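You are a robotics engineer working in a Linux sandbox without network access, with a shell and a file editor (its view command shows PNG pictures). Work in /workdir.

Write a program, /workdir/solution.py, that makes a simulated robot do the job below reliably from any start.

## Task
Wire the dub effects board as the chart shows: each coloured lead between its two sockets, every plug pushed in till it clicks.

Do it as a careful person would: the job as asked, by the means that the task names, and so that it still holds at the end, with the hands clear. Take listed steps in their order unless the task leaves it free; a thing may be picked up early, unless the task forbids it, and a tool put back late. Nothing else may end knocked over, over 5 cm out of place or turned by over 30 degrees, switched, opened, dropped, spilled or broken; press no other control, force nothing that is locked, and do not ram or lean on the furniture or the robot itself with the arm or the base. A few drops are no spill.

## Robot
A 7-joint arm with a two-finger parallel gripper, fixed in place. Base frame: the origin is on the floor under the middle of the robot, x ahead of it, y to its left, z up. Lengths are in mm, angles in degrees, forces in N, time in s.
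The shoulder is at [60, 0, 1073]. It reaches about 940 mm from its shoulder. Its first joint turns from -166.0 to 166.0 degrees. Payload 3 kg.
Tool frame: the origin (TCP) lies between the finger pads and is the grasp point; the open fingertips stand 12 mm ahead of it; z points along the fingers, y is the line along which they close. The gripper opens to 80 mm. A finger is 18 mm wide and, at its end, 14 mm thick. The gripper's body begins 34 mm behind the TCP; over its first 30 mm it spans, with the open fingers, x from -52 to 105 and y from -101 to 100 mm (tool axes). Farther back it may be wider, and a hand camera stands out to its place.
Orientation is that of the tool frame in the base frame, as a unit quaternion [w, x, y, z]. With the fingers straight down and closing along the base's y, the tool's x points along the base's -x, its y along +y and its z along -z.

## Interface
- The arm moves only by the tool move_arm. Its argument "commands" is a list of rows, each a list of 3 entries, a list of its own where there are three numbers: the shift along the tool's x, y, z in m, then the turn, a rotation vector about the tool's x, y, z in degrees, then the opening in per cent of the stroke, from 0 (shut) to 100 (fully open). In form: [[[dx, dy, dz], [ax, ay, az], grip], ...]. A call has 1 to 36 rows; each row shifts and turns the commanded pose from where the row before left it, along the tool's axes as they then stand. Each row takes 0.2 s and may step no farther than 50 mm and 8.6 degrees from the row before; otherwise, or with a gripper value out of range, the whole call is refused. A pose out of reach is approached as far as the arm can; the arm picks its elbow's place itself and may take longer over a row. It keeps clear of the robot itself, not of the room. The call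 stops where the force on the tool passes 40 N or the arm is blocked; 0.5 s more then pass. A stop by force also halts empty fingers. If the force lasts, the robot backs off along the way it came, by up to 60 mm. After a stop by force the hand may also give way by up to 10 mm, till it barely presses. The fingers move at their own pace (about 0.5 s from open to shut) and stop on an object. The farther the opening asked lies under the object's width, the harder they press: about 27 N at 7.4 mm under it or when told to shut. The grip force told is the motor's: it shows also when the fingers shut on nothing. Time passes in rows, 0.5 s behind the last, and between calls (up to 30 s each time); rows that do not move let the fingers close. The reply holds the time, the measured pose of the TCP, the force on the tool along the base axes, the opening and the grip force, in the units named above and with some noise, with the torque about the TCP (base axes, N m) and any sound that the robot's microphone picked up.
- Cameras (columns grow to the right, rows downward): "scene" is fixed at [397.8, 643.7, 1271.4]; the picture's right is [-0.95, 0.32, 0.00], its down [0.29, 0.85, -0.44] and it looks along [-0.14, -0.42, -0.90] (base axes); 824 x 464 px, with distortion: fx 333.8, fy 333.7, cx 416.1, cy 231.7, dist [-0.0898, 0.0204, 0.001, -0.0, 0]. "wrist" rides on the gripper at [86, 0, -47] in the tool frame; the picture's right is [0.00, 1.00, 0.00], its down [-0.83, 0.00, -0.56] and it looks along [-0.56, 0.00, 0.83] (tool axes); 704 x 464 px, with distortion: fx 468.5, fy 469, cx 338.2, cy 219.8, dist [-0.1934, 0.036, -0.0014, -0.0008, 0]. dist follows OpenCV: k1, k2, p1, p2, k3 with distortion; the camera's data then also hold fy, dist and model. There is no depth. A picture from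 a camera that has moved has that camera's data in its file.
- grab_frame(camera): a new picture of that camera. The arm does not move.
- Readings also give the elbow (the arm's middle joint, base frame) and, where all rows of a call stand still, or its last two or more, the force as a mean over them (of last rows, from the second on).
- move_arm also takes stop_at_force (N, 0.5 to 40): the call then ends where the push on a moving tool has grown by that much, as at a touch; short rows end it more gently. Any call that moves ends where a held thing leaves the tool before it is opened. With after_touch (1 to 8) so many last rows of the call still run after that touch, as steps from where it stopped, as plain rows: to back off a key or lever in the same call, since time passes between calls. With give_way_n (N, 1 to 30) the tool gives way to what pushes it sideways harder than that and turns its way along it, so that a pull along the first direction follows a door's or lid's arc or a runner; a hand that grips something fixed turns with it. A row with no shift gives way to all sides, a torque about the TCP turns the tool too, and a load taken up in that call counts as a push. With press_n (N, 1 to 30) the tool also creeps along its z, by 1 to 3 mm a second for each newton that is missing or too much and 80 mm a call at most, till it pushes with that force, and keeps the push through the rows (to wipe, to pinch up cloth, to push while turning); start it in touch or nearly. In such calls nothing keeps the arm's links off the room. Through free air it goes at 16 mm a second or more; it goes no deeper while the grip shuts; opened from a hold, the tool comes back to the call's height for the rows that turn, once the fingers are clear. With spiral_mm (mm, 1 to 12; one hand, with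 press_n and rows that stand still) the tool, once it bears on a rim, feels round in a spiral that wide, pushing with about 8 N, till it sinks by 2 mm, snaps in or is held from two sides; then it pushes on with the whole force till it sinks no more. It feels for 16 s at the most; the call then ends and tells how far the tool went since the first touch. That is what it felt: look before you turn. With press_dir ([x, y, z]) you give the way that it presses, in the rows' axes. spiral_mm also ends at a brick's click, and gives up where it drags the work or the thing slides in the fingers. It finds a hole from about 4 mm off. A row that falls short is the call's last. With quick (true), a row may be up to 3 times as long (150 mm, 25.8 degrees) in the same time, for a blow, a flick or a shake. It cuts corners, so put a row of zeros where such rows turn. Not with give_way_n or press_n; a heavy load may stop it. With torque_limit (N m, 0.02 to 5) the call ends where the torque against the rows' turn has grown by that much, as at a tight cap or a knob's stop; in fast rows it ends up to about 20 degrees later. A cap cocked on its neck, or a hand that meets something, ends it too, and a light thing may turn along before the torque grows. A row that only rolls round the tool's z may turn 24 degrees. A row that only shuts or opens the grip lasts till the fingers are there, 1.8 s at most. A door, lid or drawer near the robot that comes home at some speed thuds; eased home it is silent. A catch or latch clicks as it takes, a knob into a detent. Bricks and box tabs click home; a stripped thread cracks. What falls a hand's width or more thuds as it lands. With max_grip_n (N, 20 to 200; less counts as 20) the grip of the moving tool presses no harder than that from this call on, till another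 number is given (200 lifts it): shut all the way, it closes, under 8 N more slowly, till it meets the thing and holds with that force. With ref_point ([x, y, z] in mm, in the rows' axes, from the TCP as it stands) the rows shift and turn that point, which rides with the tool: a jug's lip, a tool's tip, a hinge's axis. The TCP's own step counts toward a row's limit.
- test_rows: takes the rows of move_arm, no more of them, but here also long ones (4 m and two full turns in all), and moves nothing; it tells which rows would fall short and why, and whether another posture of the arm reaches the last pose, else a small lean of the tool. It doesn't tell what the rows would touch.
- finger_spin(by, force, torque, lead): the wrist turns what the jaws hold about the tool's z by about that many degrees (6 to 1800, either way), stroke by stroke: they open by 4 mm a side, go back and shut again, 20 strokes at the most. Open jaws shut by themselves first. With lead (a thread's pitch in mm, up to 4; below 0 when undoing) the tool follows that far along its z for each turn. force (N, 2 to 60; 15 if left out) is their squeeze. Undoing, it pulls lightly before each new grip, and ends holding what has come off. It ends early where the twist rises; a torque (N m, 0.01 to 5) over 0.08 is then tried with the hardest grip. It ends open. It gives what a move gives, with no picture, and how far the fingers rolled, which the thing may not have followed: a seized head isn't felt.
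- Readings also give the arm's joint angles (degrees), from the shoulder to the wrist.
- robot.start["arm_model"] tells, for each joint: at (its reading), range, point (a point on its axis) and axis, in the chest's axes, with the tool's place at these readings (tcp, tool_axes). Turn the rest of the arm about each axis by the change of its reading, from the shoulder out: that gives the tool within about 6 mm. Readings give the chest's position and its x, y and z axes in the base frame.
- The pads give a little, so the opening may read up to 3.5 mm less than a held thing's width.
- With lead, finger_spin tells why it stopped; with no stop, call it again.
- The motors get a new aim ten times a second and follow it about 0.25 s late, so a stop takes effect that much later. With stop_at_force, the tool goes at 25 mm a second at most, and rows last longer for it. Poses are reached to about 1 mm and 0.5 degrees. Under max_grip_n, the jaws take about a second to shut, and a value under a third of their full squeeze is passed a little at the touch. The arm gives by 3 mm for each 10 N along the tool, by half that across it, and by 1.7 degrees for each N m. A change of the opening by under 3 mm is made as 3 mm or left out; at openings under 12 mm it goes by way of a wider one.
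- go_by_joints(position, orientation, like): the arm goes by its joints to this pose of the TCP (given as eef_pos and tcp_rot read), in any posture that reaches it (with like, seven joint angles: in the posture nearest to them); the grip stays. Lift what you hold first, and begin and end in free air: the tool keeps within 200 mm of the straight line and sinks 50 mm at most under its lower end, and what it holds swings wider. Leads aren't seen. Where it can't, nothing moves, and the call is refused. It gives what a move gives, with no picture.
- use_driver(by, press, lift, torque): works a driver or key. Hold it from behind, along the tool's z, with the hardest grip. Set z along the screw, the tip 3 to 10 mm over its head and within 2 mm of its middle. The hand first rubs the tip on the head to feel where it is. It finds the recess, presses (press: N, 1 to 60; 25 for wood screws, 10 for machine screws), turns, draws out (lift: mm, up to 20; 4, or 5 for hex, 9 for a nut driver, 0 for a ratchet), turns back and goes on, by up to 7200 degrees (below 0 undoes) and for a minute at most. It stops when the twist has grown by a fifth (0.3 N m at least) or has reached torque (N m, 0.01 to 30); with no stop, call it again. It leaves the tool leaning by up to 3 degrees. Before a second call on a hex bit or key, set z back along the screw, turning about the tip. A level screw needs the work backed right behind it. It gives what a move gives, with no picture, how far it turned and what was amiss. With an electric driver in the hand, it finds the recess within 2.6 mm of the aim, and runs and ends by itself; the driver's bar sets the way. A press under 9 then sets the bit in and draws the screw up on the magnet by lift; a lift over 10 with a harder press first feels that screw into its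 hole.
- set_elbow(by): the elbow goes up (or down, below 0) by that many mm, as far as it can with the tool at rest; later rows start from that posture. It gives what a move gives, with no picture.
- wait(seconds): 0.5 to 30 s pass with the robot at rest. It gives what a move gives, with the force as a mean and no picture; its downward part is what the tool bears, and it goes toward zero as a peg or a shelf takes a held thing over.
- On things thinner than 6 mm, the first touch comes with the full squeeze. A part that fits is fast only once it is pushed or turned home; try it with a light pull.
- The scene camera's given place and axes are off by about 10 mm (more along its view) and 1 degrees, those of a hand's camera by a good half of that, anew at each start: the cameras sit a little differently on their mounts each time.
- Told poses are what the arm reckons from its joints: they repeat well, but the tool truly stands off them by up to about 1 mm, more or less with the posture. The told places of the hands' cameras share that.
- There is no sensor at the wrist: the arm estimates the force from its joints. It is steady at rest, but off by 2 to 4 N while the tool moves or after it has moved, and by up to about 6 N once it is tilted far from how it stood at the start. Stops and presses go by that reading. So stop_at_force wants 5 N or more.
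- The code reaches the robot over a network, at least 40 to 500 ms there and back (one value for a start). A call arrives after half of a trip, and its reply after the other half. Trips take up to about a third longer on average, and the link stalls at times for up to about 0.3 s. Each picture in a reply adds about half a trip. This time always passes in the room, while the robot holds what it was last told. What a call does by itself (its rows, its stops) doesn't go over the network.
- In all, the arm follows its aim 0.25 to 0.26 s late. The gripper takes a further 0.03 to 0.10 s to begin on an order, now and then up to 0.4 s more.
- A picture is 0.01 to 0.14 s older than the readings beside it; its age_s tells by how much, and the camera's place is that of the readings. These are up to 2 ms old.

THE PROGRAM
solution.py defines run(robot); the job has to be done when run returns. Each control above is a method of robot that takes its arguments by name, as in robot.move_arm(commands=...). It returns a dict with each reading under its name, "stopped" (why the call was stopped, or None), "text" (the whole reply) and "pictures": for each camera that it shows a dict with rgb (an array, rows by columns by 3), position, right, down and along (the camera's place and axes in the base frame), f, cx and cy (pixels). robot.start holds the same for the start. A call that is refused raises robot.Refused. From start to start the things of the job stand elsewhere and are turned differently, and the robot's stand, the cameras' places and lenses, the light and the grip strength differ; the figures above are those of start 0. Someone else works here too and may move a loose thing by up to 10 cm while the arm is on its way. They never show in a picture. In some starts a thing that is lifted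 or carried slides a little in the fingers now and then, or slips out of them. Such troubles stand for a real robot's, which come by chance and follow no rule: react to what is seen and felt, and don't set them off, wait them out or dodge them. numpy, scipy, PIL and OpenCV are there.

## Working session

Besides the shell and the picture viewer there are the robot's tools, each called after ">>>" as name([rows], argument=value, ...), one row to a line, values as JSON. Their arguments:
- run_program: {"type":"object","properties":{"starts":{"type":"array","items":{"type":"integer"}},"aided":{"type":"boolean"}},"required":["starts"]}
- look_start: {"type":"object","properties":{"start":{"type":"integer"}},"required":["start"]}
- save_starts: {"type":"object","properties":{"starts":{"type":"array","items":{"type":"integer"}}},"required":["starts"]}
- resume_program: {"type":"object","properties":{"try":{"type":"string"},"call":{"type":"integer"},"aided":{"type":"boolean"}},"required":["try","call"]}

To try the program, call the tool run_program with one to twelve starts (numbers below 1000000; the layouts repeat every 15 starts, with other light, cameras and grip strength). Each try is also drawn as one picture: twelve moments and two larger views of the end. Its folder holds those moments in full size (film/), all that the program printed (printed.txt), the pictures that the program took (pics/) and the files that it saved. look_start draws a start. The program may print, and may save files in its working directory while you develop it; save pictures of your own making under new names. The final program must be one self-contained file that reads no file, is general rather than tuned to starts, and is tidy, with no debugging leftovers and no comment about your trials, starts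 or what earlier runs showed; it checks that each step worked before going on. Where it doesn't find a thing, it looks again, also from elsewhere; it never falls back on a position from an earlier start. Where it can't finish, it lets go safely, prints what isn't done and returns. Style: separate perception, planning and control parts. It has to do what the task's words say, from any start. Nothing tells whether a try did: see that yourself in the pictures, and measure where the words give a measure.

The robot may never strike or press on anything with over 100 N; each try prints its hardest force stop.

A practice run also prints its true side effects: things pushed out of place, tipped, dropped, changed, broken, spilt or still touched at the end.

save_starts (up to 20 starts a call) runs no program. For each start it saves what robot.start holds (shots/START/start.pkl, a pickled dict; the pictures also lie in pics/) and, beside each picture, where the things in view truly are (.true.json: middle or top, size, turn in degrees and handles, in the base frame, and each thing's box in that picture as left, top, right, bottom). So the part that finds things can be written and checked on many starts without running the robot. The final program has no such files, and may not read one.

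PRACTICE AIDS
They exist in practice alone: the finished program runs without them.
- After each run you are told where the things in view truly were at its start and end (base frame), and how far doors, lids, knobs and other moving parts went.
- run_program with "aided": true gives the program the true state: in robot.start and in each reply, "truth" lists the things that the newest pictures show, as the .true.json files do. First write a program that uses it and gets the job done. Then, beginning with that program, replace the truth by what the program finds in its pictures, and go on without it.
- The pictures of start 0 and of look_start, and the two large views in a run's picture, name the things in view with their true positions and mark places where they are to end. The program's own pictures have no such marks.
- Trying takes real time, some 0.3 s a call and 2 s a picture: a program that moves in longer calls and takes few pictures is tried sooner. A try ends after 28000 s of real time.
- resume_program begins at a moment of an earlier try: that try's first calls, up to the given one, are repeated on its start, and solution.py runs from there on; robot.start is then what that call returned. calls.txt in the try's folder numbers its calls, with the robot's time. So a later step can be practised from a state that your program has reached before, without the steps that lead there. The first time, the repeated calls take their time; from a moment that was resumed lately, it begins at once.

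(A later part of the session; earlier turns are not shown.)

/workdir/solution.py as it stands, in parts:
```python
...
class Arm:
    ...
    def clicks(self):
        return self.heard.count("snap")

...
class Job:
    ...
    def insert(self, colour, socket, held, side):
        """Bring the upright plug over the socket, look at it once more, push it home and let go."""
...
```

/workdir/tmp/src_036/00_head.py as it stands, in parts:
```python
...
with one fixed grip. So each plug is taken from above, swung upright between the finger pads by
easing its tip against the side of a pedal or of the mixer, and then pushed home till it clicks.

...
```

View /workdir/runs/036_start426/film.png

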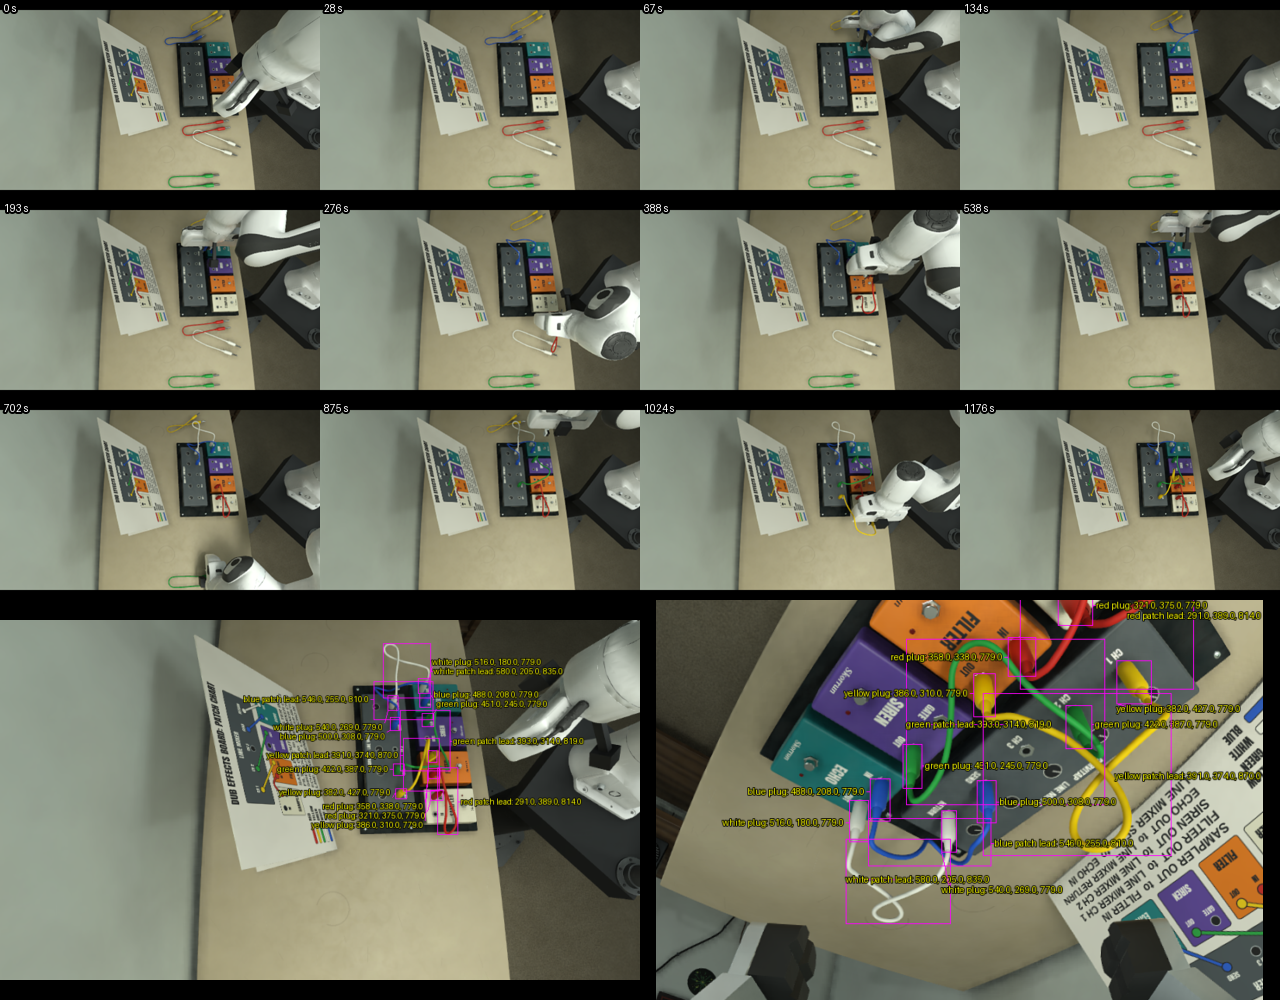

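```bash
cd /workdir && grep -E "^\[28[2-9]\]" runs/036_start424/moves.txt | cut -c1-200; dev/build.sh final; cat src/10_geometry.py src/30_board.py src/35_chart.py src/50_sockets.py; python3 - <<'P'
import ast,re,collections
src=open('/workdir/solution.py').read(); t=ast.parse(src)
names=collections.Counter(re.findall(r'[A-Za-z_]\w*',src))
defs=[]
for n in ast.walk(t):
    if isinstance(n,(ast.FunctionDef,ast.ClassDef)): defs.append(n.name)
    if isinstance(n,ast.Name) and isinstance(n.ctx,ast.Store): defs.append(n.id)
    if isinstance(n,ast.Attribute) and isinstance(n.ctx,ast.Store): defs.append(n.attr)
    if isinstance(n,ast.arg): defs.append(n.arg)
    if isinstance(n,ast.alias): defs.append(n.asname or n.name)
print('once:',sorted({d for d in defs if names[d]<2}))
print('long:',[i+1 for i,l in enumerate(src.split('\n')) if len(l)>120])
print([l for l in src.split('\n') if re.search(r'open\(|pickle|truth|trial|debug|TODO|start \d|run \d',l)])
P
python3 -m pyflakes solution.py 2>&1 | head
```

```text
[282] measure_grip/withdraw move_arm 1 t495 aim[-204.2  -34.5   59.2] at[-201.7  -34.3   73.1] F[ 4.   3.3 -2.1] gap14.2 q(59,30,18,112,-32,54,-37)  stopped in row 1: the force on the tool 
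[283] measure_grip/withdraw move_arm 2 t496 aim[-201.7  -34.3   73.1] at[-203.2  -34.6   63. ] F[1.9 3.4 1. ] gap14.2 q(60,32,18,111,-33,54,-36)  
[284] measure_grip/withdraw move_arm 9 t500 aim[-201.7  -34.3   61.1] at[-276.8  -35.    27.8] F[-0.6  1.   0.2] gap14.2 q(55,39,24,110,-26,37,-39)  
[285] measure_grip/withdraw move_arm 3 t503 aim[-276.7  -34.3   28. ] at[-278.   -34.8   83.9] F[-1.3  0.4  0.6] gap14.2 q(53,32,27,112,-23,42,-41)  
[287] lay_out/withdraw move_arm 6 t510 aim[-276.7  -34.3   84.2] at[-280.7  -35.6  210.2] F[-0.5  3.2  1.4] gap14.2 q(49,20,33,109,-14,55,-47)  
[288] wire/lay_out move_arm 36 t518 aim[-276.7  -34.3  210. ] at[166.4 -34.8 438.4] F[-1.   3.   1.8] gap14.2 q(16,-7,17,107,1,80,58)  
[289] recover/put_down move_arm 1 t519 aim[166.4 -34.8 438.4] at[166.5 -34.8 438.1] F[-0.6  2.6  1.8] gap14.2 q(16,-7,17,107,1,80,58)  
1922 solution.py

# ----------------------------------------------------------------------------------- geometry

def unit(v):
    v = np.asarray(v, float)
    return v / np.maximum(np.linalg.norm(v, axis=-1, keepdims=True), 1e-12)


def sind(angle):
    return np.sin(np.radians(angle))


def cosd(angle):
    return np.cos(np.radians(angle))


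def wrap(angle):
    return (angle + 180.0) % 360.0 - 180.0


def heading(v):
    return float(np.degrees(np.arctan2(v[1], v[0])))


def level(yaw):
    """The level unit vector with this heading."""
    return np.array([cosd(yaw), sind(yaw), 0.0])


def turn(axis, angle):
    return Rotation.from_rotvec(unit(axis) * np.radians(angle)).as_matrix()


def tool_axes(yaw, lean=0.0):
    """Fingers down, camera side towards `yaw`; a positive lean lowers the camera side."""
    x = level(yaw)
    return np.column_stack([x, np.cross(-UP, x), -UP]) @ turn([0, 1, 0], -lean)


def normals_of(axis):
    """Two unit vectors at right angles to `axis` and to each other."""
    first = unit(np.cross(axis, UP if abs(axis[2]) < 0.9 else [1.0, 0.0, 0.0]))
    return first, np.cross(axis, first)


def spread_directions(count):
    """Unit vectors spread evenly over the sphere, along a spiral of golden angles."""
    z, yaw = 1 - (np.arange(count) + 0.5) * 2 / count, np.arange(count) * 137.508
    return np.column_stack([np.sqrt(1 - z * z) * cosd(yaw), np.sqrt(1 - z * z) * sind(yaw), z])


@dataclass
class Pose:
    """A place and axes (as columns) in the base frame."""
    at: np.ndarray
    axes: np.ndarray

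    def world(self, points):
        return np.asarray(points, float) @ self.axes.T + self.at

    def local(self, points):
        return (np.asarray(points, float) - self.at) @ self.axes

    def shifted(self, by):
        return Pose(self.at + by, self.axes)

    def turned(self, axis, angle, about):
        spin = turn(axis, angle)
        return Pose(about + spin @ (self.at - about), spin @ self.axes)

    def raised_to(self, z):
        return self.shifted(UP * max(0.0, z - self.at[2]))

    @property
    def yaw(self):
        return heading(np.cross(self.axes[:, 1], -UP))

    @property
    def lean(self):
        return float(np.degrees(np.arcsin(-self.axes[2, 0])))


class Board(Pose):
    def __init__(self, origin, yaw):
        super().__init__(np.asarray(origin, float), turn(UP, yaw))

    @property
    def yaw(self):
        return heading(self.axes[:, 0])

    def inward(self, side):
        """The heading from the board's left (-1) or right (1) side to its middle."""
        return self.yaw + 90.0 * (1 + side)

    def point(self, u, v, height=0.0):
        return self.world([u, v, height])

    def socket(self, name):
        return self.point(*SOCKETS[name])

    @property
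    def table_z(self):
        return self.at[2] + TABLE_TOP


@dataclass
class Plug:
    """A plug's tip, and its axis, which points from the cord to the tip."""
    tip: np.ndarray
    axis: np.ndarray
    score: float = 0.0

    def at(self, s):
        """The point(s) on the axis `s` behind the tip."""
        return self.tip - np.multiply.outer(s, self.axis)

    @property
    def middle(self):
        return self.at(PLUG_MIDDLE)

    @property
    def swing(self):
        """In the tool frame: how far the plug points to the camera's side from straight ahead."""
        return heading(self.axis[[2, 0]])

    @property
    def reach(self):
        """In the tool frame: how far the tip stands out from the grip."""
        return float((self.tip - GRIP_POINT) @ self.axis)

    @property
    def offset(self):
        """In the tool frame: how far the axis passes from the pads' middle, towards the camera."""
        return float(np.cross(self.axis, self.tip - GRIP_POINT)[1])

    def seen_from(self, pose):
        return Plug(pose.local(self.tip), self.axis @ pose.axes, self.score)


def held_as(swing, reach, offset):
    """A plug in the tool frame; arrays of the three measures give arrays of tips and axes."""
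    axis = np.stack([sind(swing), np.zeros_like(swing), cosd(swing)], -1)
    return Plug(GRIP_POINT + (reach * axis.T).T + (offset * axis[..., ::-1].T).T * [1, 0, -1], axis)


# --------------------------------------------------------------------- perception: the board

def pedal_colours(rgb):
    """How orange, purple and teal each pixel is: the FILTER, SIREN and ECHO pedals."""
    hue, sat, value = hue_sat_value(cv2.GaussianBlur(rgb, (0, 0), 0.8))
    lit = ramp(value, 0.04, 0.10)
    return np.dstack([near_hue(hue, 28, 12, 20) * ramp(sat, 0.55, 0.70) * lit,
                      near_hue(hue, 272, 25, 40) * ramp(sat, 0.20, 0.35) * lit,
                      near_hue(hue, 172, 25, 40) * ramp(sat, 0.30, 0.45) * lit])


def spot_board(view, z, near=None):
    """The board's rough pose from its three coloured pedals, and how well they fit (up to 1)."""
    cell, span = (5.0, 900.0) if near is None else (2.0, 320.0)
    middle = np.array([0.0, 0.0, z]) if near is None else np.array([near.at[0], near.at[1], z])
    yaws = np.arange(0, 360, 4.0) if near is None else near.yaw + np.arange(-12, 12.1, 1.0)
    steps = np.arange(-span, span + 1, cell)
    plan = view.unwarp(pedal_colours(view.rgb), grid(Board(middle, 0.0), steps, steps))
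    pivot = (len(steps) - 1) / 2
    size = (round(2 * PEDAL_HALF_WIDTH / cell) | 1, round((PEDAL_BACK - PEDAL_FRONT) / cell) | 1)
    pitch = round((PEDAL_U[2] - PEDAL_U[1]) / cell)
    best = (None, -1.0)
    for yaw in yaws:
        turned = cv2.warpAffine(plan, cv2.getRotationMatrix2D((pivot, pivot), yaw, 1.0), plan.shape[:2])
        cover = cv2.blur(turned, size)
        fit = (np.roll(cover[..., 0], pitch, 1) + cover[..., 1] + np.roll(cover[..., 2], -pitch, 1)) / 3
        row, column = np.unravel_index(np.argmax(fit), fit.shape)
        if fit[row, column] > best[1]:
            origin = Board(middle, yaw).point(steps[column] - PEDAL_U[2], steps[row] - (PEDAL_BACK + PEDAL_FRONT) / 2)
            best = (Board(origin, yaw), float(fit[row, column]))
    return best


MARK_CELL = 0.4
NUT_HEIGHT = 0.6
MARKS = np.array([(u, v, NUT_HEIGHT) for u, v in SOCKETS.values()] + [(u, v, 0.0) for u, v in DIALS])


def mark_patterns():
    """Pattern and mask of a socket (a dark hole in a nut) and of a dial (a light ring)."""
    patterns = []
    for outer, inner, shade in ((5.4, 0.0, lambda r: ramp(r, 2.9, 3.9)),
                                (11.5, 6.8, lambda r: np.exp(-((r - 9.1) / 0.8) ** 2) + 0.3 * ramp(r, 9, 10))):
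        steps = np.arange(-np.ceil(outer / MARK_CELL), np.ceil(outer / MARK_CELL) + 1) * MARK_CELL
        radius = np.hypot(*np.meshgrid(steps, steps))
        patterns.append((shade(radius).astype(np.float32), ((radius <= outer) & (radius >= inner)).astype(np.float32)))
    return patterns


def peak_of(surface):
    """The highest point of a surface to a fraction of a cell: (column, row), or None at its rim."""
    row, column = np.unravel_index(np.argmax(surface), surface.shape)
    if not (0 < row < surface.shape[0] - 1 and 0 < column < surface.shape[1] - 1):
        return None
    return np.array([index + 0.5 * (a - c) / min(a - 2 * b + c, -1e-6) for index, (a, b, c) in
                     ((column, surface[row, column - 1:column + 2]), (row, surface[row - 1:row + 2, column]))])


def find_marks(view, board, common, single):
    """{mark: pixel} of the sockets and dials, `common` off as a whole and `single` off each."""
    grey = cv2.cvtColor(view.rgb, cv2.COLOR_RGB2GRAY).astype(np.float32)
    reach, patterns, matches = round((common + single) / MARK_CELL), mark_patterns(), []
    for index, (u, v, height) in enumerate(MARKS):
        pattern, mask = patterns[index >= len(SOCKETS)]
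        half = reach + len(pattern) // 2
        steps = np.arange(-half, half + 1) * MARK_CELL
        patch = view.unwarp(grey, grid(board, u + steps, v + steps, height))
        match = np.nan_to_num(cv2.matchTemplate(patch, pattern, cv2.TM_CCOEFF_NORMED, mask=mask), posinf=0, neginf=0)
        matches.append(np.where(np.abs(match) > 1, 0, match))
    near = round(single / MARK_CELL)
    window = np.ones((near | 1, near | 1), np.uint8)
    votes = sum(cv2.dilate(np.maximum(match, 0) ** 4, window) for match in matches)
    votes = cv2.GaussianBlur(votes, (0, 0), near / 3)[near:2 * reach + 1 - near, near:2 * reach + 1 - near]
    row, column = np.unravel_index(np.argmax(votes), votes.shape)
    found = {}
    for index, match in enumerate(matches):
        part = match[row:row + 2 * near + 1, column:column + 2 * near + 1]
        peak = peak_of(part)
        if peak is not None and part.max() > 0.75:
            offset = (peak + [column, row] - reach) * MARK_CELL
            pixel = view.pixels(board.world(MARKS[index] + [*offset, 0]))
            if view.inside(pixel, 15):
                found[index] = pixel
    return found


def calibrate(views, board):
    """The board's pose and the camera's true mount, fitted to the marks in several views.

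    Also returns the number of views in which enough marks agree with the fit.
    """
    fit = np.r_[np.zeros(6), board.at, board.yaw]
    spread = np.array([8, 8, 8, 0.015, 0.015, 0.015])
    good_views = 0
    for common, single in ((22, 5), (6, 2.5), (0.8, 1.6)):
        seen = [(view, find_marks(view.remount(fit[:6]), Board(fit[6:9], fit[9]), common, single)) for view in views]
        seen = [(view, MARKS[list(marks)], np.array(list(marks.values()))) for view, marks in seen if len(marks) >= 4]
        if not seen:
            return board, np.zeros(6), 0

        def misses(x):
            guess = Board(x[6:9], x[9])
            return [view.remount(x[:6]).pixels(guess.world(marks)) - pixels for view, marks, pixels in seen]

        def residuals(x):
            return np.r_[np.concatenate(misses(x)).ravel(), 0.5 * x[:6] / spread]

        for scale in (common / 2, 0.6):
            fit = least_squares(residuals, fit, loss="soft_l1" if scale > 1 else "cauchy", f_scale=scale,
                                x_scale=np.r_[spread, 8, 8, 8, 1]).x
        good_views = sum(np.sum(np.linalg.norm(miss, axis=1) < 2.0) >= 5 for miss in misses(fit))
    for view in views:
        view.remount(fit[:6])
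    return Board(fit[6:9], fit[9]), fit[:6], int(good_views)


def table_colour(views, board):
    """The colour in which the camera shows the table: the commonest one beside the board."""
    beside = PLATE_HALF_WIDTH + np.arange(15, 120, 8.0)
    points = grid(board, np.r_[-beside, beside], np.arange(-60, 160, 8.0), TABLE_TOP)
    colours = np.concatenate([view.unwarp(cv2.blur(view.rgb, (5, 5)), points)[view.inside(view.pixels(points), 4)]
                              for view in views])
    alike = cdist(tint_of(colours), tint_of(colours)) < 0.025
    return colours[alike[np.argmax(alike @ colours[:, 1].astype(float))]].mean(axis=0)


# --------------------------------------------------------------------- perception: the chart

LEAD_HUES = {"red": (4, 10, 16), "yellow": (52, 9, 16), "green": (131, 14, 24), "blue": (220, 12, 20)}


def diagram_pixels(view, places):
    """Where places (u, v) show in the chart's plan of the board; None if the plan isn't in view."""
    blobs = []
    for mask in np.moveaxis(pedal_colours(view.rgb), 2, 0):
        solid = cv2.morphologyEx(np.uint8(mask > 0.5), cv2.MORPH_OPEN, np.ones((3, 3), np.uint8))
        rims = cv2.findContours(solid, cv2.RETR_EXTERNAL, cv2.CHAIN_APPROX_NONE)[0]
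        rim = max(rims, key=cv2.contourArea, default=None)
        if rim is None or cv2.contourArea(rim) < 800:
            return None
        rays = view.rays(rim[:, 0]) @ view.axes
        blobs.append(rays[:, :2] / rays[:, 2:])
    along = unit(blobs[2].mean(0) - blobs[0].mean(0))
    across = np.array([along[1], -along[0]])
    plan, seen = [], []
    for u, blob in zip(PEDAL_U[1:], blobs):
        for side in (-1, 1):
            for end, v in ((-1, PEDAL_FRONT), (1, PEDAL_BACK)):
                plan.append((u + side * (PEDAL_HALF_WIDTH - 2), v - 2 * end))
                seen.append(blob[np.argmax(blob @ (side * along + end * across))])
    mapping = cv2.findHomography(np.array(plan, float), np.array(seen))[0]
    if mapping is None:
        return None
    rays = np.column_stack([places, np.ones(len(places))]) @ mapping.T
    return view.pixels(view.at + (rays / rays[:, 2:]) @ view.axes.T)


def read_chart(view):
    """{colour: its two sockets} from the dots in the chart's plan; None unless it reads clearly."""
    pixels = diagram_pixels(view, np.array(list(SOCKETS.values()), float))
    if pixels is None or not view.inside(pixels, 10).all():
        return None
    dots = sample(cv2.medianBlur(view.rgb, 5), pixels)
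    hue, sat, value = (part[0] for part in hue_sat_value(dots[None]))
    lit = value > 0.45 * value.max()
    marked = {colour: lit & (sat > 0.4) & (np.abs(wrap(hue - middle)) < widest)
              for colour, (middle, _, widest) in LEAD_HUES.items()}
    marked["white"] = lit & (sat < 0.3) & (value > 0.75 * value.max())
    wiring = {colour: [name for name, on in zip(SOCKETS, marked[colour]) if on] for colour in COLOURS}
    return wiring if all(len(pair) == 2 for pair in wiring.values()) else None


def standing_plug(board, socket, height=0.0):
    """A plug upright in a socket, `height` above home."""
    return Plug(board.socket(socket) + UP * (height - PIN_LENGTH), -UP)


def height_in_socket(views, board, socket, colour):
    """How far above home a plug of this colour stands in the socket; None if none is seen there.

    The barrel's foot takes on the colour of the pedal, so it is the edges that give the height.
    """
    heights = np.arange(-2.0, PIN_LENGTH - 4, 0.5)
    tips, axes = standing_plug(board, socket).tip + heights[:, None] * UP, np.tile(-UP, (len(heights), 1))
    fits = np.array([plug_fit([view], colour, tips, axes, 1.2) for view in views])
    if fits.max() < 0.4:
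        return None
    feet = np.array([edge_contrast(view, *outline(view, tips, axes))[:, OUTLINE_PART == SHOULDER].mean(1)
                     for view in views])
    return float(heights[np.argmax(np.sum(fits * feet, axis=0))])


def looks_empty(views, board, socket):
    """Whether any view shows the socket's open hole."""
    return any(list(SOCKETS).index(socket) in find_marks(view, board, 0.8, 1.6) for view in views)
once: ['run']
long: []
[]
python3.13: No module named pyflakes
```

```bash
cd /workdir && python3 - <<'P'
import sys; sys.path.insert(0,'dev'); from sub import sub
sub('00_head.py',('easing its tip against the side of a pedal or of the mixer, and then pushed home till it clicks.','easing its tip against the side of an outer pedal, and then pushed home till it clicks.'))
p='src/50_sockets.py'; s=open(p).read().lstrip('\n')
open(p,'w').write('\n# '+'-'*67+' perception: the sockets\n\n'+s)
P
dev/build.sh final && grep -n "^# ---" solution.py && head -9 solution.py && tail -14 solution.py && cp solution.py tmp/final_037.py && cp -r src tmp/src_037 && md5sum solution.py
```

```text
1924 solution.py
21:# ------------------------------------------------------------------------------------- shapes
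64:# ----------------------------------------------------------------------------------- geometry
208:# ---------------------------------------------------------------------- perception: pictures
307:# --------------------------------------------------------------------- perception: the board
433:# --------------------------------------------------------------------- perception: the chart
479:# --------------------------------------------------------------------- perception: the plugs
813:# ------------------------------------------------------------------- perception: the sockets
840:# ----------------------------------------------------------------------------------- planning
1157:# --------------------------------------------------------------------------- control: the arm
1283:# ------------------------------------------------------------------- control: handling a plug
1537:# ------------------------------------------------------------------------------------ the job
"""Wire a dub effects board with five patch leads, as its chart shows.

The plugs lie flat and the sockets face up, and the hand is too bulky to make that quarter turn
with one fixed grip. So each plug is taken from above, swung upright between the finger pads by
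easing its tip against the side of an outer pedal, and then pushed home till it clicks.

Parts: shapes, geometry, perception, planning, control, and the job that ties them together.
Lengths are in mm, angles in degrees, forces in N.
"""
        if self.hand:
            self.hand.withdraw(self.hand.z(LEAD_LANDS))


def run(robot):
    job = Job(robot)
    try:
        job.do()
    except TROUBLES as trouble:
        print(f"Stopped: {trouble}")
    with suppress(Setback):
        job.stand_clear()
    left = job.unfinished()
    print(f"Not done: the {', '.join(left)} lead" if left else "All five leads are wired.")
3e90014669968a15d9ba0894c59b97aa  solution.py
```

>>> run_program(starts=[435,436,437,438,439,440,441,442,443,444,446,447])

```text
start 435: the program ran to its end; ended at 1166 s after 644 calls; force stops 0; side effects: none; picture: runs/037_start435/film.png
truly, at the start (base frame, mm): green patch lead middle [153.0, 749.0, 733.0]; green plug middle [38.0, 724.0, 737.0], turned -68.0 degrees; green plug middle [54.0, 687.0, 737.0], turned -68.0 degrees; white patch lead middle [246.0, 746.0, 733.0]; white plug middle [143.0, 688.0, 737.0], turned -51.0 degrees; white plug middle [169.0, 657.0, 737.0], turned -51.0 degrees; red patch lead middle [309.0, 645.0, 733.0]; red plug middle [207.0, 616.0, 737.0], turned -80.0 degrees; red plug middle [214.0, 576.0, 737.0], turned -80.0 degrees; blue patch lead middle [596.0, 309.0, 733.0]; blue plug middle [508.0, 231.0, 737.0], turned -37.0 degrees; blue plug middle [539.0, 206.0, 737.0], turned -38.0 degrees; yellow patch lead middle [659.0, 201.0, 733.0]; yellow plug middle [558.0, 143.0, 737.0], turned -50.0 degrees; yellow plug middle [583.0, 112.0, 737.0], turned -50.0 degrees
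truly, at the end (base frame, mm): green patch lead middle [395.0, 458.0, 820.0]; green plug middle [451.0, 386.0, 779.0], turned 2.0 degrees; green plug middle [422.0, 529.0, 779.0], turned 61.0 degrees; white patch lead middle [577.0, 342.0, 838.0]; white plug middle [540.0, 410.0, 779.0], turned 178.0 degrees; white plug middle [516.0, 321.0, 779.0], turned -118.0 degrees; red patch lead middle [285.0, 480.0, 842.0]; red plug middle [321.0, 516.0, 779.0], turned 31.0 degrees; red plug middle [358.0, 480.0, 779.0], turned 88.0 degrees; blue patch lead middle [536.0, 384.0, 799.0]; blue plug middle [501.0, 450.0, 779.0], turned -1.0 degrees; blue plug middle [488.0, 350.0, 779.0], turned -149.0 degrees; yellow patch lead middle [402.0, 518.0, 869.0]; yellow plug middle [382.0, 568.0, 779.0], turned 59.0 degrees; yellow plug middle [386.0, 451.0, 779.0], turned 120.0 degrees
red lead: the fingers don't hold just a plug's barrel; going on from there
white lead: the fingers don't hold just a plug's barrel; going on from there
All five leads are wired.

start 436: the program ran to its end; ended at 1006 s after 550 calls; force stops 0; side effects: none; picture: runs/037_start436/film.png
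truly, at the start (base frame, mm): green patch lead middle [182.0, 783.0, 733.0]; green plug middle [134.0, 676.0, 737.0], turned -14.0 degrees; green plug middle [173.0, 666.0, 737.0], turned -14.0 degrees; white patch lead middle [307.0, 697.0, 733.0]; white plug middle [229.0, 610.0, 737.0], turned -32.0 degrees; white plug middle [262.0, 589.0, 737.0], turned -32.0 degrees; red patch lead middle [315.0, 562.0, 733.0]; red plug middle [219.0, 495.0, 737.0], turned -45.0 degrees; red plug middle [247.0, 467.0, 737.0], turned -45.0 degrees; blue patch lead middle [698.0, 254.0, 733.0]; blue plug middle [597.0, 195.0, 737.0], turned -50.0 degrees; blue plug middle [622.0, 164.0, 737.0], turned -50.0 degrees; yellow patch lead middle [830.0, 135.0, 733.0]; yellow plug middle [715.0, 111.0, 737.0], turned -68.0 degrees; yellow plug middle [730.0, 74.0, 737.0], turned -68.0 degrees
truly, at the end (base frame, mm): green patch lead middle [417.0, 360.0, 829.0]; green plug middle [486.0, 280.0, 779.0], turned 3.0 degrees; green plug middle [457.0, 423.0, 779.0], turned 31.0 degrees; white patch lead middle [612.0, 247.0, 832.0]; white plug middle [551.0, 215.0, 779.0], turned -147.0 degrees; white plug middle [576.0, 304.0, 779.0], turned -90.0 degrees; red patch lead middle [335.0, 424.0, 845.0]; red plug middle [393.0, 373.0, 779.0], turned 2.0 degrees; red plug middle [356.0, 410.0, 779.0], turned 59.0 degrees; blue patch lead middle [573.0, 292.0, 812.0]; blue plug middle [536.0, 344.0, 779.0], turned -180.0 degrees; blue plug middle [523.0, 243.0, 779.0], turned -150.0 degrees; yellow patch lead middle [433.0, 408.0, 875.0]; yellow plug middle [417.0, 462.0, 779.0], turned 59.0 degrees; yellow plug middle [421.0, 345.0, 779.0], turned 152.0 degrees; patch chart middle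 [665.0, 554.0, 863.0], turned -41.0 degrees
All five leads are wired.

start 437: the program ran to its end; ended at 1109 s after 575 calls; force stops 0; side effects: none; picture: runs/037_start437/film.png
truly, at the start (base frame, mm): green patch lead middle [262.0, 743.0, 733.0]; green plug middle [145.0, 736.0, 737.0], turned -77.0 degrees; green plug middle [155.0, 697.0, 737.0], turned -77.0 degrees; white patch lead middle [262.0, 575.0, 736.0]; white plug middle [149.0, 547.0, 737.0], turned -67.0 degrees; white plug middle [162.0, 515.0, 737.0], turned -67.0 degrees; red patch lead middle [316.0, 542.0, 736.0]; red plug middle [238.0, 481.0, 737.0], turned -63.0 degrees; red plug middle [257.0, 443.0, 737.0], turned -61.0 degrees; blue patch lead middle [665.0, 143.0, 733.0]; blue plug middle [551.0, 117.0, 737.0], turned -67.0 degrees; blue plug middle [567.0, 80.0, 737.0], turned -67.0 degrees; yellow patch lead middle [813.0, 191.0, 733.0]; yellow plug middle [721.0, 119.0, 737.0], turned -42.0 degrees; yellow plug middle [751.0, 92.0, 737.0], turned -42.0 degrees
truly, at the end (base frame, mm): green patch lead middle [432.0, 360.0, 821.0]; green plug middle [457.0, 423.0, 779.0], turned 30.0 degrees; green plug middle [486.0, 280.0, 779.0], turned 122.0 degrees; white patch lead middle [605.0, 250.0, 819.0]; white plug middle [576.0, 304.0, 779.0], turned 89.0 degrees; white plug middle [551.0, 215.0, 779.0], turned 63.0 degrees; red patch lead middle [331.0, 363.0, 827.0]; red plug middle [356.0, 410.0, 779.0], turned 61.0 degrees; red plug middle [393.0, 374.0, 779.0], turned 59.0 degrees; blue patch lead middle [580.0, 286.0, 815.0]; blue plug middle [523.0, 243.0, 779.0], turned -119.0 degrees; blue plug middle [536.0, 344.0, 779.0],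 turned -91.0 degrees; yellow patch lead middle [436.0, 409.0, 872.0]; yellow plug middle [417.0, 462.0, 779.0], turned 30.0 degrees; yellow plug middle [421.0, 345.0, 779.0], turned 151.0 degrees
white lead: the plug sits badly in the fingers; going on from there
All five leads are wired.

start 438: the program ran to its end; ended at 1176 s after 662 calls; force stops 0; side effects: none; picture: runs/037_start438/film.png
truly, at the start (base frame, mm): green patch lead middle [121.0, 745.0, 733.0]; green plug middle [64.0, 643.0, 737.0], turned -19.0 degrees; green plug middle [102.0, 630.0, 737.0], turned -19.0 degrees; white patch lead middle [242.0, 632.0, 733.0]; white plug middle [146.0, 565.0, 737.0], turned -45.0 degrees; white plug middle [174.0, 537.0, 737.0], turned -45.0 degrees; red patch lead middle [375.0, 609.0, 733.0]; red plug middle [276.0, 546.0, 737.0], turned -47.0 degrees; red plug middle [304.0, 516.0, 737.0], turned -47.0 degrees; blue patch lead middle [716.0, 232.0, 733.0]; blue plug middle [619.0, 165.0, 737.0], turned -45.0 degrees; blue plug middle [647.0, 137.0, 737.0], turned -45.0 degrees; yellow patch lead middle [746.0, 49.0, 733.0]; yellow plug middle [629.0, 36.0, 737.0], turned -74.0 degrees; yellow plug middle [640.0, -2.0, 737.0], turned -74.0 degrees
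truly, at the end (base frame, mm): green patch lead middle [430.0, 371.0, 841.0]; green plug middle [486.0, 280.0, 779.0], turned 2.0 degrees; green plug middle [457.0, 423.0, 779.0], turned 31.0 degrees; white patch lead middle [615.0, 248.0, 824.0]; white plug middle [576.0, 304.0, 779.0], turned 121.0 degrees; white plug middle [551.0, 215.0, 779.0], turned -149.0 degrees; red patch lead middle [412.0, 426.0, 811.0]; red plug middle [393.0, 373.0, 779.0], turned 2.0 degrees; red plug middle [356.0, 410.0, 779.0], turned 58.0 degrees; blue patch lead middle [571.0, 289.0, 800.0]; blue plug middle [536.0, 344.0, 779.0], turned 179.0 degrees; blue plug middle [523.0, 243.0, 779.0], turned -119.0 degrees; yellow patch lead middle [372.0, 417.0, 860.0]; yellow plug middle [421.0, 345.0, 779.0], turned 2.0 degrees; yellow plug middle [417.0, 462.0, 779.0], turned 59.0 degrees
green lead: the plug sits badly in the fingers; going on from there
All five leads are wired.

start 439: the program ran to its end; ended at 1089 s after 572 calls; force stops 0; side effects: none; picture: runs/037_start439/film.png
truly, at the start (base frame, mm): green patch lead middle [231.0, 803.0, 733.0]; green plug middle [116.0, 781.0, 737.0], turned -69.0 degrees; green plug middle [130.0, 744.0, 737.0], turned -69.0 degrees; white patch lead middle [202.0, 690.0, 733.0]; white plug middle [94.0, 646.0, 737.0], turned -58.0 degrees; white plug middle [115.0, 612.0, 737.0], turned -58.0 degrees; red patch lead middle [310.0, 653.0, 733.0]; red plug middle [208.0, 595.0, 737.0], turned -51.0 degrees; red plug middle [233.0, 564.0, 737.0], turned -52.0 degrees; blue patch lead middle [656.0, 334.0, 733.0]; blue plug middle [566.0, 258.0, 737.0], turned -40.0 degrees; blue plug middle [596.0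, 232.0, 737.0], turned -40.0 degrees; yellow patch lead middle [733.0, 254.0, 733.0]; yellow plug middle [642.0, 180.0, 737.0], turned -41.0 degrees; yellow plug middle [672.0, 154.0, 737.0], turned -41.0 degrees
truly, at the end (base frame, mm): green patch lead middle [404.0, 470.0, 825.0]; green plug middle [451.0, 386.0, 779.0], turned -12.0 degrees; green plug middle [421.0, 529.0, 779.0], turned 45.0 degrees; white patch lead middle [578.0, 351.0, 824.0]; white plug middle [540.0, 410.0, 779.0], turned 89.0 degrees; white plug middle [516.0, 321.0, 779.0], turned -149.0 degrees; red patch lead middle [304.0, 463.0, 812.0]; red plug middle [321.0, 516.0, 779.0], turned 32.0 degrees; red plug middle [358.0, 480.0, 779.0], turned 89.0 degrees; blue patch lead middle [538.0, 387.0, 801.0]; blue plug middle [501.0, 450.0, 779.0], turned 179.0 degrees; blue plug middle [488.0, 349.0, 779.0], turned -120.0 degrees; yellow patch lead middle [338.0, 526.0, 863.0]; yellow plug middle [386.0, 451.0, 779.0], turned 0.0 degrees; yellow plug middle [382.0, 569.0, 779.0], turned 29.0 degrees
red lead: the plug sits badly in the fingers; going on from there
All five leads are wired.

start 440: the program ran to its end; ended at 1032 s after 546 calls; force stops 0; side effects: none; picture: runs/037_start440/film.png
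truly, at the start (base frame, mm): green patch lead middle [250.0, 745.0, 733.0]; green plug middle [134.0, 725.0, 737.0], turned -70.0 degrees; green plug middle [148.0, 688.0, 737.0], turned -70.0 degrees; white patch lead middle [191.0, 599.0, 733.0]; white plug middle [94.0, 533.0, 737.0], turned -46.0 degrees; white plug middle [121.0, 504.0, 737.0], turned -46.0 degrees; red patch lead middle [306.0, 509.0, 733.0]; red plug middle [202.0, 457.0, 737.0], turned -56.0 degrees; red plug middle [225.0, 424.0, 737.0], turned -56.0 degrees; blue patch lead middle [637.0, 169.0, 733.0]; blue plug middle [530.0, 121.0, 737.0], turned -56.0 degrees; blue plug middle [553.0, 88.0, 737.0], turned -56.0 degrees; yellow patch lead middle [717.0, 137.0, 733.0]; yellow plug middle [661.0, 34.0, 737.0], turned -18.0 degrees; yellow plug middle [699.0, 21.0, 737.0], turned -18.0 degrees
truly, at the end (base frame, mm): green patch lead middle [439.0, 372.0, 824.0]; green plug middle [486.0, 280.0, 779.0], turned 2.0 degrees; green plug middle [457.0, 423.0, 779.0], turned 31.0 degrees; white patch lead middle [614.0, 251.0, 825.0]; white plug middle [576.0, 304.0, 779.0], turned 89.0 degrees; white plug middle [551.0, 215.0, 779.0], turned -119.0 degrees; red patch lead middle [338.0, 354.0, 836.0]; red plug middle [357.0, 410.0, 779.0], turned 62.0 degrees; red plug middle [393.0, 373.0, 779.0], turned 90.0 degrees; blue patch lead middle [575.0, 285.0, 803.0]; blue plug middle [536.0, 344.0, 779.0], turned 119.0 degrees; blue plug middle [523.0, 244.0, 779.0], turned -120.0 degrees; yellow patch lead middle [438.0, 410.0, 870.0]; yellow plug middle [417.0, 462.0, 779.0], turned 29.0 degrees; yellow plug middle [421.0, 345.0, 779.0], turned 151.0 degrees
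All five leads are wired.

start 441: the program ran to its end; ended at 1041 s after 593 calls; force stops 0; side effects: none; picture: runs/037_start441/film.png
truly, at the start (base frame, mm): green patch lead middle [178.0, 743.0, 733.0]; green plug middle [84.0, 674.0, 737.0], turned -44.0 degrees; green plug middle [113.0, 646.0, 737.0], turned -44.0 degrees; white patch lead middle [226.0, 537.0, 733.0]; white plug middle [113.0, 515.0, 737.0], turned -65.0 degrees; white plug middle [126.0, 473.0, 737.0], turned -70.0 degrees; red patch lead middle [289.0, 533.0, 736.0]; red plug middle [206.0, 451.0, 737.0], turned -39.0 degrees; red plug middle [231.0, 432.0, 737.0], turned -39.0 degrees; blue patch lead middle [666.0, 252.0, 733.0]; blue plug middle [594.0, 158.0, 737.0], turned -15.0 degrees; blue plug middle [632.0, 148.0, 737.0], turned -15.0 degrees; yellow patch lead middle [641.0, 78.0, 733.0]; yellow plug middle [597.0, -32.0, 737.0], turned -9.0 degrees; yellow plug middle [636.0, -38.0, 737.0], turned -9.0 degrees; patch chart middle [630.0, 587.0, 863.0], turned -30.0 degrees
truly, at the end (base frame, mm): green patch lead middle [471.0, 323.0, 845.0]; green plug middle [422.0, 387.0, 779.0], turned 62.0 degrees; green plug middle [451.0, 245.0, 779.0], turned 167.0 degrees; white patch lead middle [580.0, 210.0, 822.0]; white plug middle [540.0, 268.0, 779.0], turned 120.0 degrees; white plug middle [516.0, 180.0, 779.0], turned -149.0 degrees; red patch lead middle [375.0, 395.0, 847.0]; red plug middle [358.0, 338.0, 779.0], turned 31.0 degrees; red plug middle [321.0, 375.0, 779.0], turned 30.0 degrees; blue patch lead middle [535.0, 243.0, 802.0]; blue plug middle [501.0, 308.0, 779.0], turned 150.0 degrees; blue plug middle [488.0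, 208.0, 779.0], turned -150.0 degrees; yellow patch lead middle [335.0, 378.0, 857.0]; yellow plug middle [382.0, 427.0, 779.0], turned -151.0 degrees; yellow plug middle [386.0, 310.0, 779.0], turned -180.0 degrees
red lead: the plug sits badly in the fingers; going on from there
white lead: the fingers don't hold just a plug's barrel; going on from there
All five leads are wired.

start 442: the program ran to its end; ended at 994 s after 559 calls; force stops 0; side effects: none; picture: runs/037_start442/film.png
truly, at the start (base frame, mm): green patch lead middle [207.0, 739.0, 735.0]; green plug middle [100.0, 694.0, 737.0], turned -57.0 degrees; green plug middle [121.0, 659.0, 738.0], turned -55.0 degrees; white patch lead middle [193.0, 692.0, 733.0]; white plug middle [126.0, 595.0, 737.0], turned -26.0 degrees; white plug middle [163.0, 580.0, 737.0], turned -24.0 degrees; red patch lead middle [315.0, 621.0, 733.0]; red plug middle [233.0, 537.0, 737.0], turned -34.0 degrees; red plug middle [266.0, 514.0, 737.0], turned -34.0 degrees; blue patch lead middle [654.0, 246.0, 733.0]; blue plug middle [546.0, 200.0, 737.0], turned -57.0 degrees; blue plug middle [568.0, 167.0, 737.0], turned -57.0 degrees; yellow patch lead middle [830.0, 191.0, 733.0]; yellow plug middle [720.0, 150.0, 737.0], turned -60.0 degrees; yellow plug middle [740.0, 115.0, 737.0], turned -60.0 degrees
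truly, at the end (base frame, mm): green patch lead middle [419.0, 435.0, 825.0]; green plug middle [486.0, 351.0, 779.0], turned 2.0 degrees; green plug middle [457.0, 494.0, 779.0], turned 30.0 degrees; white patch lead middle [613.0, 319.0, 817.0]; white plug middle [576.0, 375.0, 779.0], turned 119.0 degrees; white plug middle [551.0, 286.0, 779.0], turned -148.0 degrees; red patch lead middle [397.0, 501.0, 814.0]; red plug middle [356.0, 481.0, 779.0], turned 60.0 degrees; red plug middle [393.0, 444.0, 779.0], turned -180.0 degrees; blue patch lead middle [576.0, 355.0, 802.0]; blue plug middle [536.0, 415.0, 779.0], turned 90.0 degrees; blue plug middle [523.0, 314.0, 779.0], turned -119.0 degrees; yellow patch lead middle [437.0, 479.0, 873.0]; yellow plug middle [417.0, 533.0, 779.0], turned 59.0 degrees; yellow plug middle [421.0, 416.0, 779.0], turned 151.0 degrees
All five leads are wired.

start 443: the program ran to its end; ended at 1507 s after 727 calls; force stops 0; side effects: none; picture: runs/037_start443/film.png
truly, at the start (base frame, mm): green patch lead middle [304.0, 772.0, 733.0]; green plug middle [202.0, 714.0, 737.0], turned -50.0 degrees; green plug middle [228.0, 683.0, 737.0], turned -50.0 degrees; white patch lead middle [354.0, 668.0, 734.0]; white plug middle [253.0, 610.0, 737.0], turned -49.0 degrees; white plug middle [278.0, 576.0, 738.0], turned -50.0 degrees; red patch lead middle [344.0, 618.0, 735.0]; red plug middle [297.0, 510.0, 737.0], turned -14.0 degrees; red plug middle [338.0, 502.0, 737.0], turned -12.0 degrees; blue patch lead middle [739.0, 279.0, 738.0]; blue plug middle [679.0, 180.0, 737.0], turned -21.0 degrees; blue plug middle [716.0, 165.0, 737.0], turned -22.0 degrees; yellow patch lead middle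 [761.0, 138.0, 733.0]; yellow plug middle [711.0, 32.0, 737.0], turned -15.0 degrees; yellow plug middle [750.0, 21.0, 737.0], turned -15.0 degrees
truly, at the end (base frame, mm): green patch lead middle [502.0, 352.0, 817.0]; green plug middle [557.0, 280.0, 779.0], turned 2.0 degrees; green plug middle [528.0, 423.0, 779.0], turned 61.0 degrees; white patch lead middle [678.0, 251.0, 813.0]; white plug middle [646.0, 304.0, 779.0], turned -121.0 degrees; white plug middle [622.0, 215.0, 779.0], turned -118.0 degrees; red patch lead middle [398.0, 412.0, 805.0]; red plug middle [463.0, 374.0, 779.0], turned -28.0 degrees; red plug middle [427.0, 410.0, 779.0], turned 73.0 degrees; blue patch lead middle [646.0, 279.0, 805.0]; blue plug middle [607.0, 344.0, 779.0], turned 179.0 degrees; blue plug middle [594.0, 243.0, 779.0], turned -150.0 degrees; yellow patch lead middle [437.0, 427.0, 832.0]; yellow plug middle [492.0, 345.0, 779.0], turned -30.0 degrees; yellow plug middle [488.0, 463.0, 779.0], turned 30.0 degrees
red lead: the fingers don't hold just a plug's barrel; going on from there
red lead: another lead is caught in the grip; going on from there
red lead: something is in the fingers' way; going on from there
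white lead: the plug sits badly in the fingers; going on from there
All five leads are wired.

start 444: the program ran to its end; ended at 998 s after 537 calls; force stops 0; side effects: none; picture: runs/037_start444/film.png
truly, at the start (base frame, mm): green patch lead middle [115.0, 764.0, 733.0]; green plug middle [18.0, 698.0, 737.0], turned -46.0 degrees; green plug middle [46.0, 670.0, 737.0], turned -46.0 degrees; white patch lead middle [120.0, 682.0, 733.0]; white plug middle [44.0, 593.0, 737.0], turned -31.0 degrees; white plug middle [78.0, 572.0, 737.0], turned -31.0 degrees; red patch lead middle [201.0, 540.0, 733.0]; red plug middle [101.0, 479.0, 737.0], turned -51.0 degrees; red plug middle [127.0, 448.0, 737.0], turned -51.0 degrees; blue patch lead middle [517.0, 234.0, 733.0]; blue plug middle [423.0, 164.0, 737.0], turned -44.0 degrees; blue plug middle [452.0, 136.0, 737.0], turned -44.0 degrees; yellow patch lead middle [662.0, 215.0, 733.0]; yellow plug middle [588.0, 125.0, 737.0], turned -30.0 degrees; yellow plug middle [623.0, 105.0, 737.0], turned -30.0 degrees
truly, at the end (base frame, mm): green patch lead middle [318.0, 384.0, 828.0]; green plug middle [380.0, 316.0, 779.0], turned 2.0 degrees; green plug middle [351.0, 458.0, 779.0], turned 61.0 degrees; white patch lead middle [506.0, 279.0, 834.0]; white plug middle [445.0, 251.0, 779.0], turned -118.0 degrees; white plug middle [470.0, 339.0, 779.0], turned -91.0 degrees; red patch lead middle [223.0, 401.0, 844.0]; red plug middle [250.0, 446.0, 779.0], turned 32.0 degrees; red plug middle [287.0, 409.0, 779.0], turned 90.0 degrees; blue patch lead middle [469.0, 320.0, 803.0]; blue plug middle [430.0, 379.0, 779.0], turned 119.0 degrees; blue plug middle [417.0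, 279.0, 779.0], turned -119.0 degrees; yellow patch lead middle [264.0, 453.0, 857.0]; yellow plug middle [315.0, 381.0, 779.0], turned 2.0 degrees; yellow plug middle [311.0, 498.0, 779.0], turned 58.0 degrees
All five leads are wired.

start 446: the program ran to its end; ended at 1017 s after 556 calls; force stops 0; side effects: none; picture: runs/037_start446/film.png
truly, at the start (base frame, mm): green patch lead middle [78.0, 729.0, 733.0]; green plug middle [31.0, 622.0, 737.0], turned -14.0 degrees; green plug middle [70.0, 612.0, 737.0], turned -14.0 degrees; white patch lead middle [200.0, 641.0, 733.0]; white plug middle [103.0, 574.0, 737.0], turned -46.0 degrees; white plug middle [131.0, 546.0, 737.0], turned -46.0 degrees; red patch lead middle [337.0, 616.0, 733.0]; red plug middle [259.0, 577.0, 737.0], turned -81.0 degrees; red plug middle [263.0, 537.0, 737.0], turned -79.0 degrees; blue patch lead middle [624.0, 253.0, 733.0]; blue plug middle [534.0, 178.0, 737.0], turned -40.0 degrees; blue plug middle [564.0, 152.0, 737.0], turned -41.0 degrees; yellow patch lead middle [652.0, 149.0, 733.0]; yellow plug middle [597.0, 45.0, 737.0], turned -18.0 degrees; yellow plug middle [635.0, 33.0, 737.0], turned -18.0 degrees
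truly, at the end (base frame, mm): green patch lead middle [388.0, 384.0, 829.0]; green plug middle [451.0, 316.0, 779.0], turned 1.0 degrees; green plug middle [422.0, 458.0, 779.0], turned 60.0 degrees; white patch lead middle [580.0, 286.0, 836.0]; white plug middle [516.0, 250.0, 779.0], turned -119.0 degrees; white plug middle [541.0, 339.0, 779.0], turned 2.0 degrees; red patch lead middle [297.0, 398.0, 822.0]; red plug middle [321.0, 445.0, 779.0], turned 31.0 degrees; red plug middle [358.0, 409.0, 779.0], turned 89.0 degrees; blue patch lead middle [540.0, 321.0, 805.0]; blue plug middle [501.0, 379.0, 779.0], turned 88.0 degrees; blue plug middle [488.0, 279.0, 779.0], turned -149.0 degrees; yellow patch lead middle [342.0, 453.0, 865.0]; yellow plug middle [386.0, 381.0, 779.0], turned 0.0 degrees; yellow plug middle [382.0, 498.0, 779.0], turned 28.0 degrees; patch chart middle [578.0, 662.0, 863.0], turned -26.0 degrees
All five leads are wired.

start 447: the program ran to its end; ended at 1477 s after 793 calls; force stops 0; side effects: none; picture: runs/037_start447/film.png
truly, at the start (base frame, mm): green patch lead middle [214.0, 741.0, 733.0]; green plug middle [111.0, 684.0, 737.0], turned -51.0 degrees; green plug middle [136.0, 653.0, 737.0], turned -51.0 degrees; white patch lead middle [299.0, 740.0, 733.0]; white plug middle [207.0, 667.0, 737.0], turned -42.0 degrees; white plug middle [236.0, 641.0, 737.0], turned -42.0 degrees; red patch lead middle [327.0, 606.0, 733.0]; red plug middle [222.0, 555.0, 737.0], turned -54.0 degrees; red plug middle [245.0, 523.0, 737.0], turned -54.0 degrees; blue patch lead middle [750.0, 291.0, 733.0]; blue plug middle [635.0, 265.0, 737.0], turned -67.0 degrees; blue plug middle [651.0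, 228.0, 737.0], turned -67.0 degrees; yellow patch lead middle [840.0, 214.0, 733.0]; yellow plug middle [724.0, 195.0, 737.0], turned -71.0 degrees; yellow plug middle [737.0, 157.0, 737.0], turned -71.0 degrees
truly, at the end (base frame, mm): green patch lead middle [526.0, 452.0, 811.0]; green plug middle [492.0, 529.0, 779.0], turned 28.0 degrees; green plug middle [521.0, 386.0, 779.0], turned -102.0 degrees; white patch lead middle [647.0, 351.0, 812.0]; white plug middle [611.0, 410.0, 779.0], turned 120.0 degrees; white plug middle [587.0, 321.0, 779.0], turned -120.0 degrees; red patch lead middle [440.0, 529.0, 811.0]; red plug middle [392.0, 516.0, 779.0], turned 59.0 degrees; red plug middle [429.0, 480.0, 779.0], turned -180.0 degrees; blue patch lead middle [615.0, 395.0, 810.0]; blue plug middle [559.0, 349.0, 779.0], turned -116.0 degrees; blue plug middle [571.0, 450.0, 779.0], turned -91.0 degrees; yellow patch lead middle [402.0, 523.0, 818.0]; yellow plug middle [457.0, 451.0, 779.0], turned 2.0 degrees; yellow plug middle [452.0, 569.0, 779.0], turned 59.0 degrees; patch chart middle [749.0, 620.0, 863.0], turned -55.0 degrees
green lead: the plug sits badly in the fingers; going on from there
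green lead: the plug isn't where it was seen; going on from there
green lead: something is in the fingers' way; going on from there
green lead: the plug sits badly in the fingers; going on from there
green lead: the plug isn't where it was seen; going on from there
green lead: the plug sits badly in the fingers; going on from there
green lead: the plug isn't where it was seen; going on from there
green lead: something is in the fingers' way; going on from there
green lead: the plug isn't where it was seen; going on from there
All five leads are wired.
```

```bash
cd /workdir && ls runs/037_start447 && ls runs/037_start447/pics | wc -l && ls runs/037_start447/pics | tail -5; cat > tmp/chk.py <<'P'
import numpy as np, itertools
E={435:"451 386 422 529|540 410 516 321|321 516 358 480|501 450 488 350|382 568 386 451",
436:"486 280 457 423|551 215 576 304|393 373 356 410|536 344 523 243|417 462 421 345",
437:"457 423 486 280|576 304 551 215|356 410 393 374|523 243 536 344|417 462 421 345",
438:"486 280 457 423|576 304 551 215|393 373 356 410|536 344 523 243|421 345 417 462",
439:"451 386 421 529|540 410 516 321|321 516 358 480|501 450 488 349|386 451 382 569",
440:"486 280 457 423|576 304 551 215|357 410 393 373|536 344 523 244|417 462 421 345",
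441:"422 387 451 245|540 268 516 180|358 338 321 375|501 308 488 208|382 427 386 310",
442:"486 351 457 494|576 375 551 286|356 481 393 444|536 415 523 314|417 533 421 416",
443:"557 280 528 423|646 304 622 215|463 374 427 410|607 344 594 243|492 345 488 463",
444:"380 316 351 458|445 251 470 339|250 446 287 409|430 379 417 279|315 381 311 498",
446:"451 316 422 458|516 250 541 339|321 445 358 409|501 379 488 279|386 381 382 498",
447:"492 529 521 386|611 410 587 321|392 516 429 480|559 349 571 450|457 451 452 569"}
W=np.array([[(66,0),(-56,80)],[(158,0),(112,80)],[(-118,0),(-66,0)],[(118,0),(56,80)],[(-26,0),(-112,80)]],float)
for s,t in E.items():
    P=np.array([[float(x) for x in p.split()] for p in t.split('|')]).reshape(5,2,2); best=9e9
    for f in itertools.product((1,-1),repeat=5):
        Q=np.concatenate([p[::k] for p,k in zip(P,f)])@[1,1j]; M=W.reshape(-1,2)@[1,1j]
        Q-=Q.mean(); M=M-M.mean(); r=(Q*M.conj()).sum(); best=min(best,np.abs(Q-M*r/abs(r)).max())
    print(s,round(best,1),end='; ')
P
python3 tmp/chk.py
```

```text
calls.txt
film
film.png
pics
printed.txt
solution.py
394
848_wrist.png
851_wrist.json
851_wrist.png
853_wrist.json
853_wrist.png
435 0.7; 436 0.6; 437 0.6; 438 0.6; 439 0.5; 440 0.8; 441 0.6; 442 0.6; 443 0.9; 444 0.8; 446 0.7; 447 0.8; 
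```

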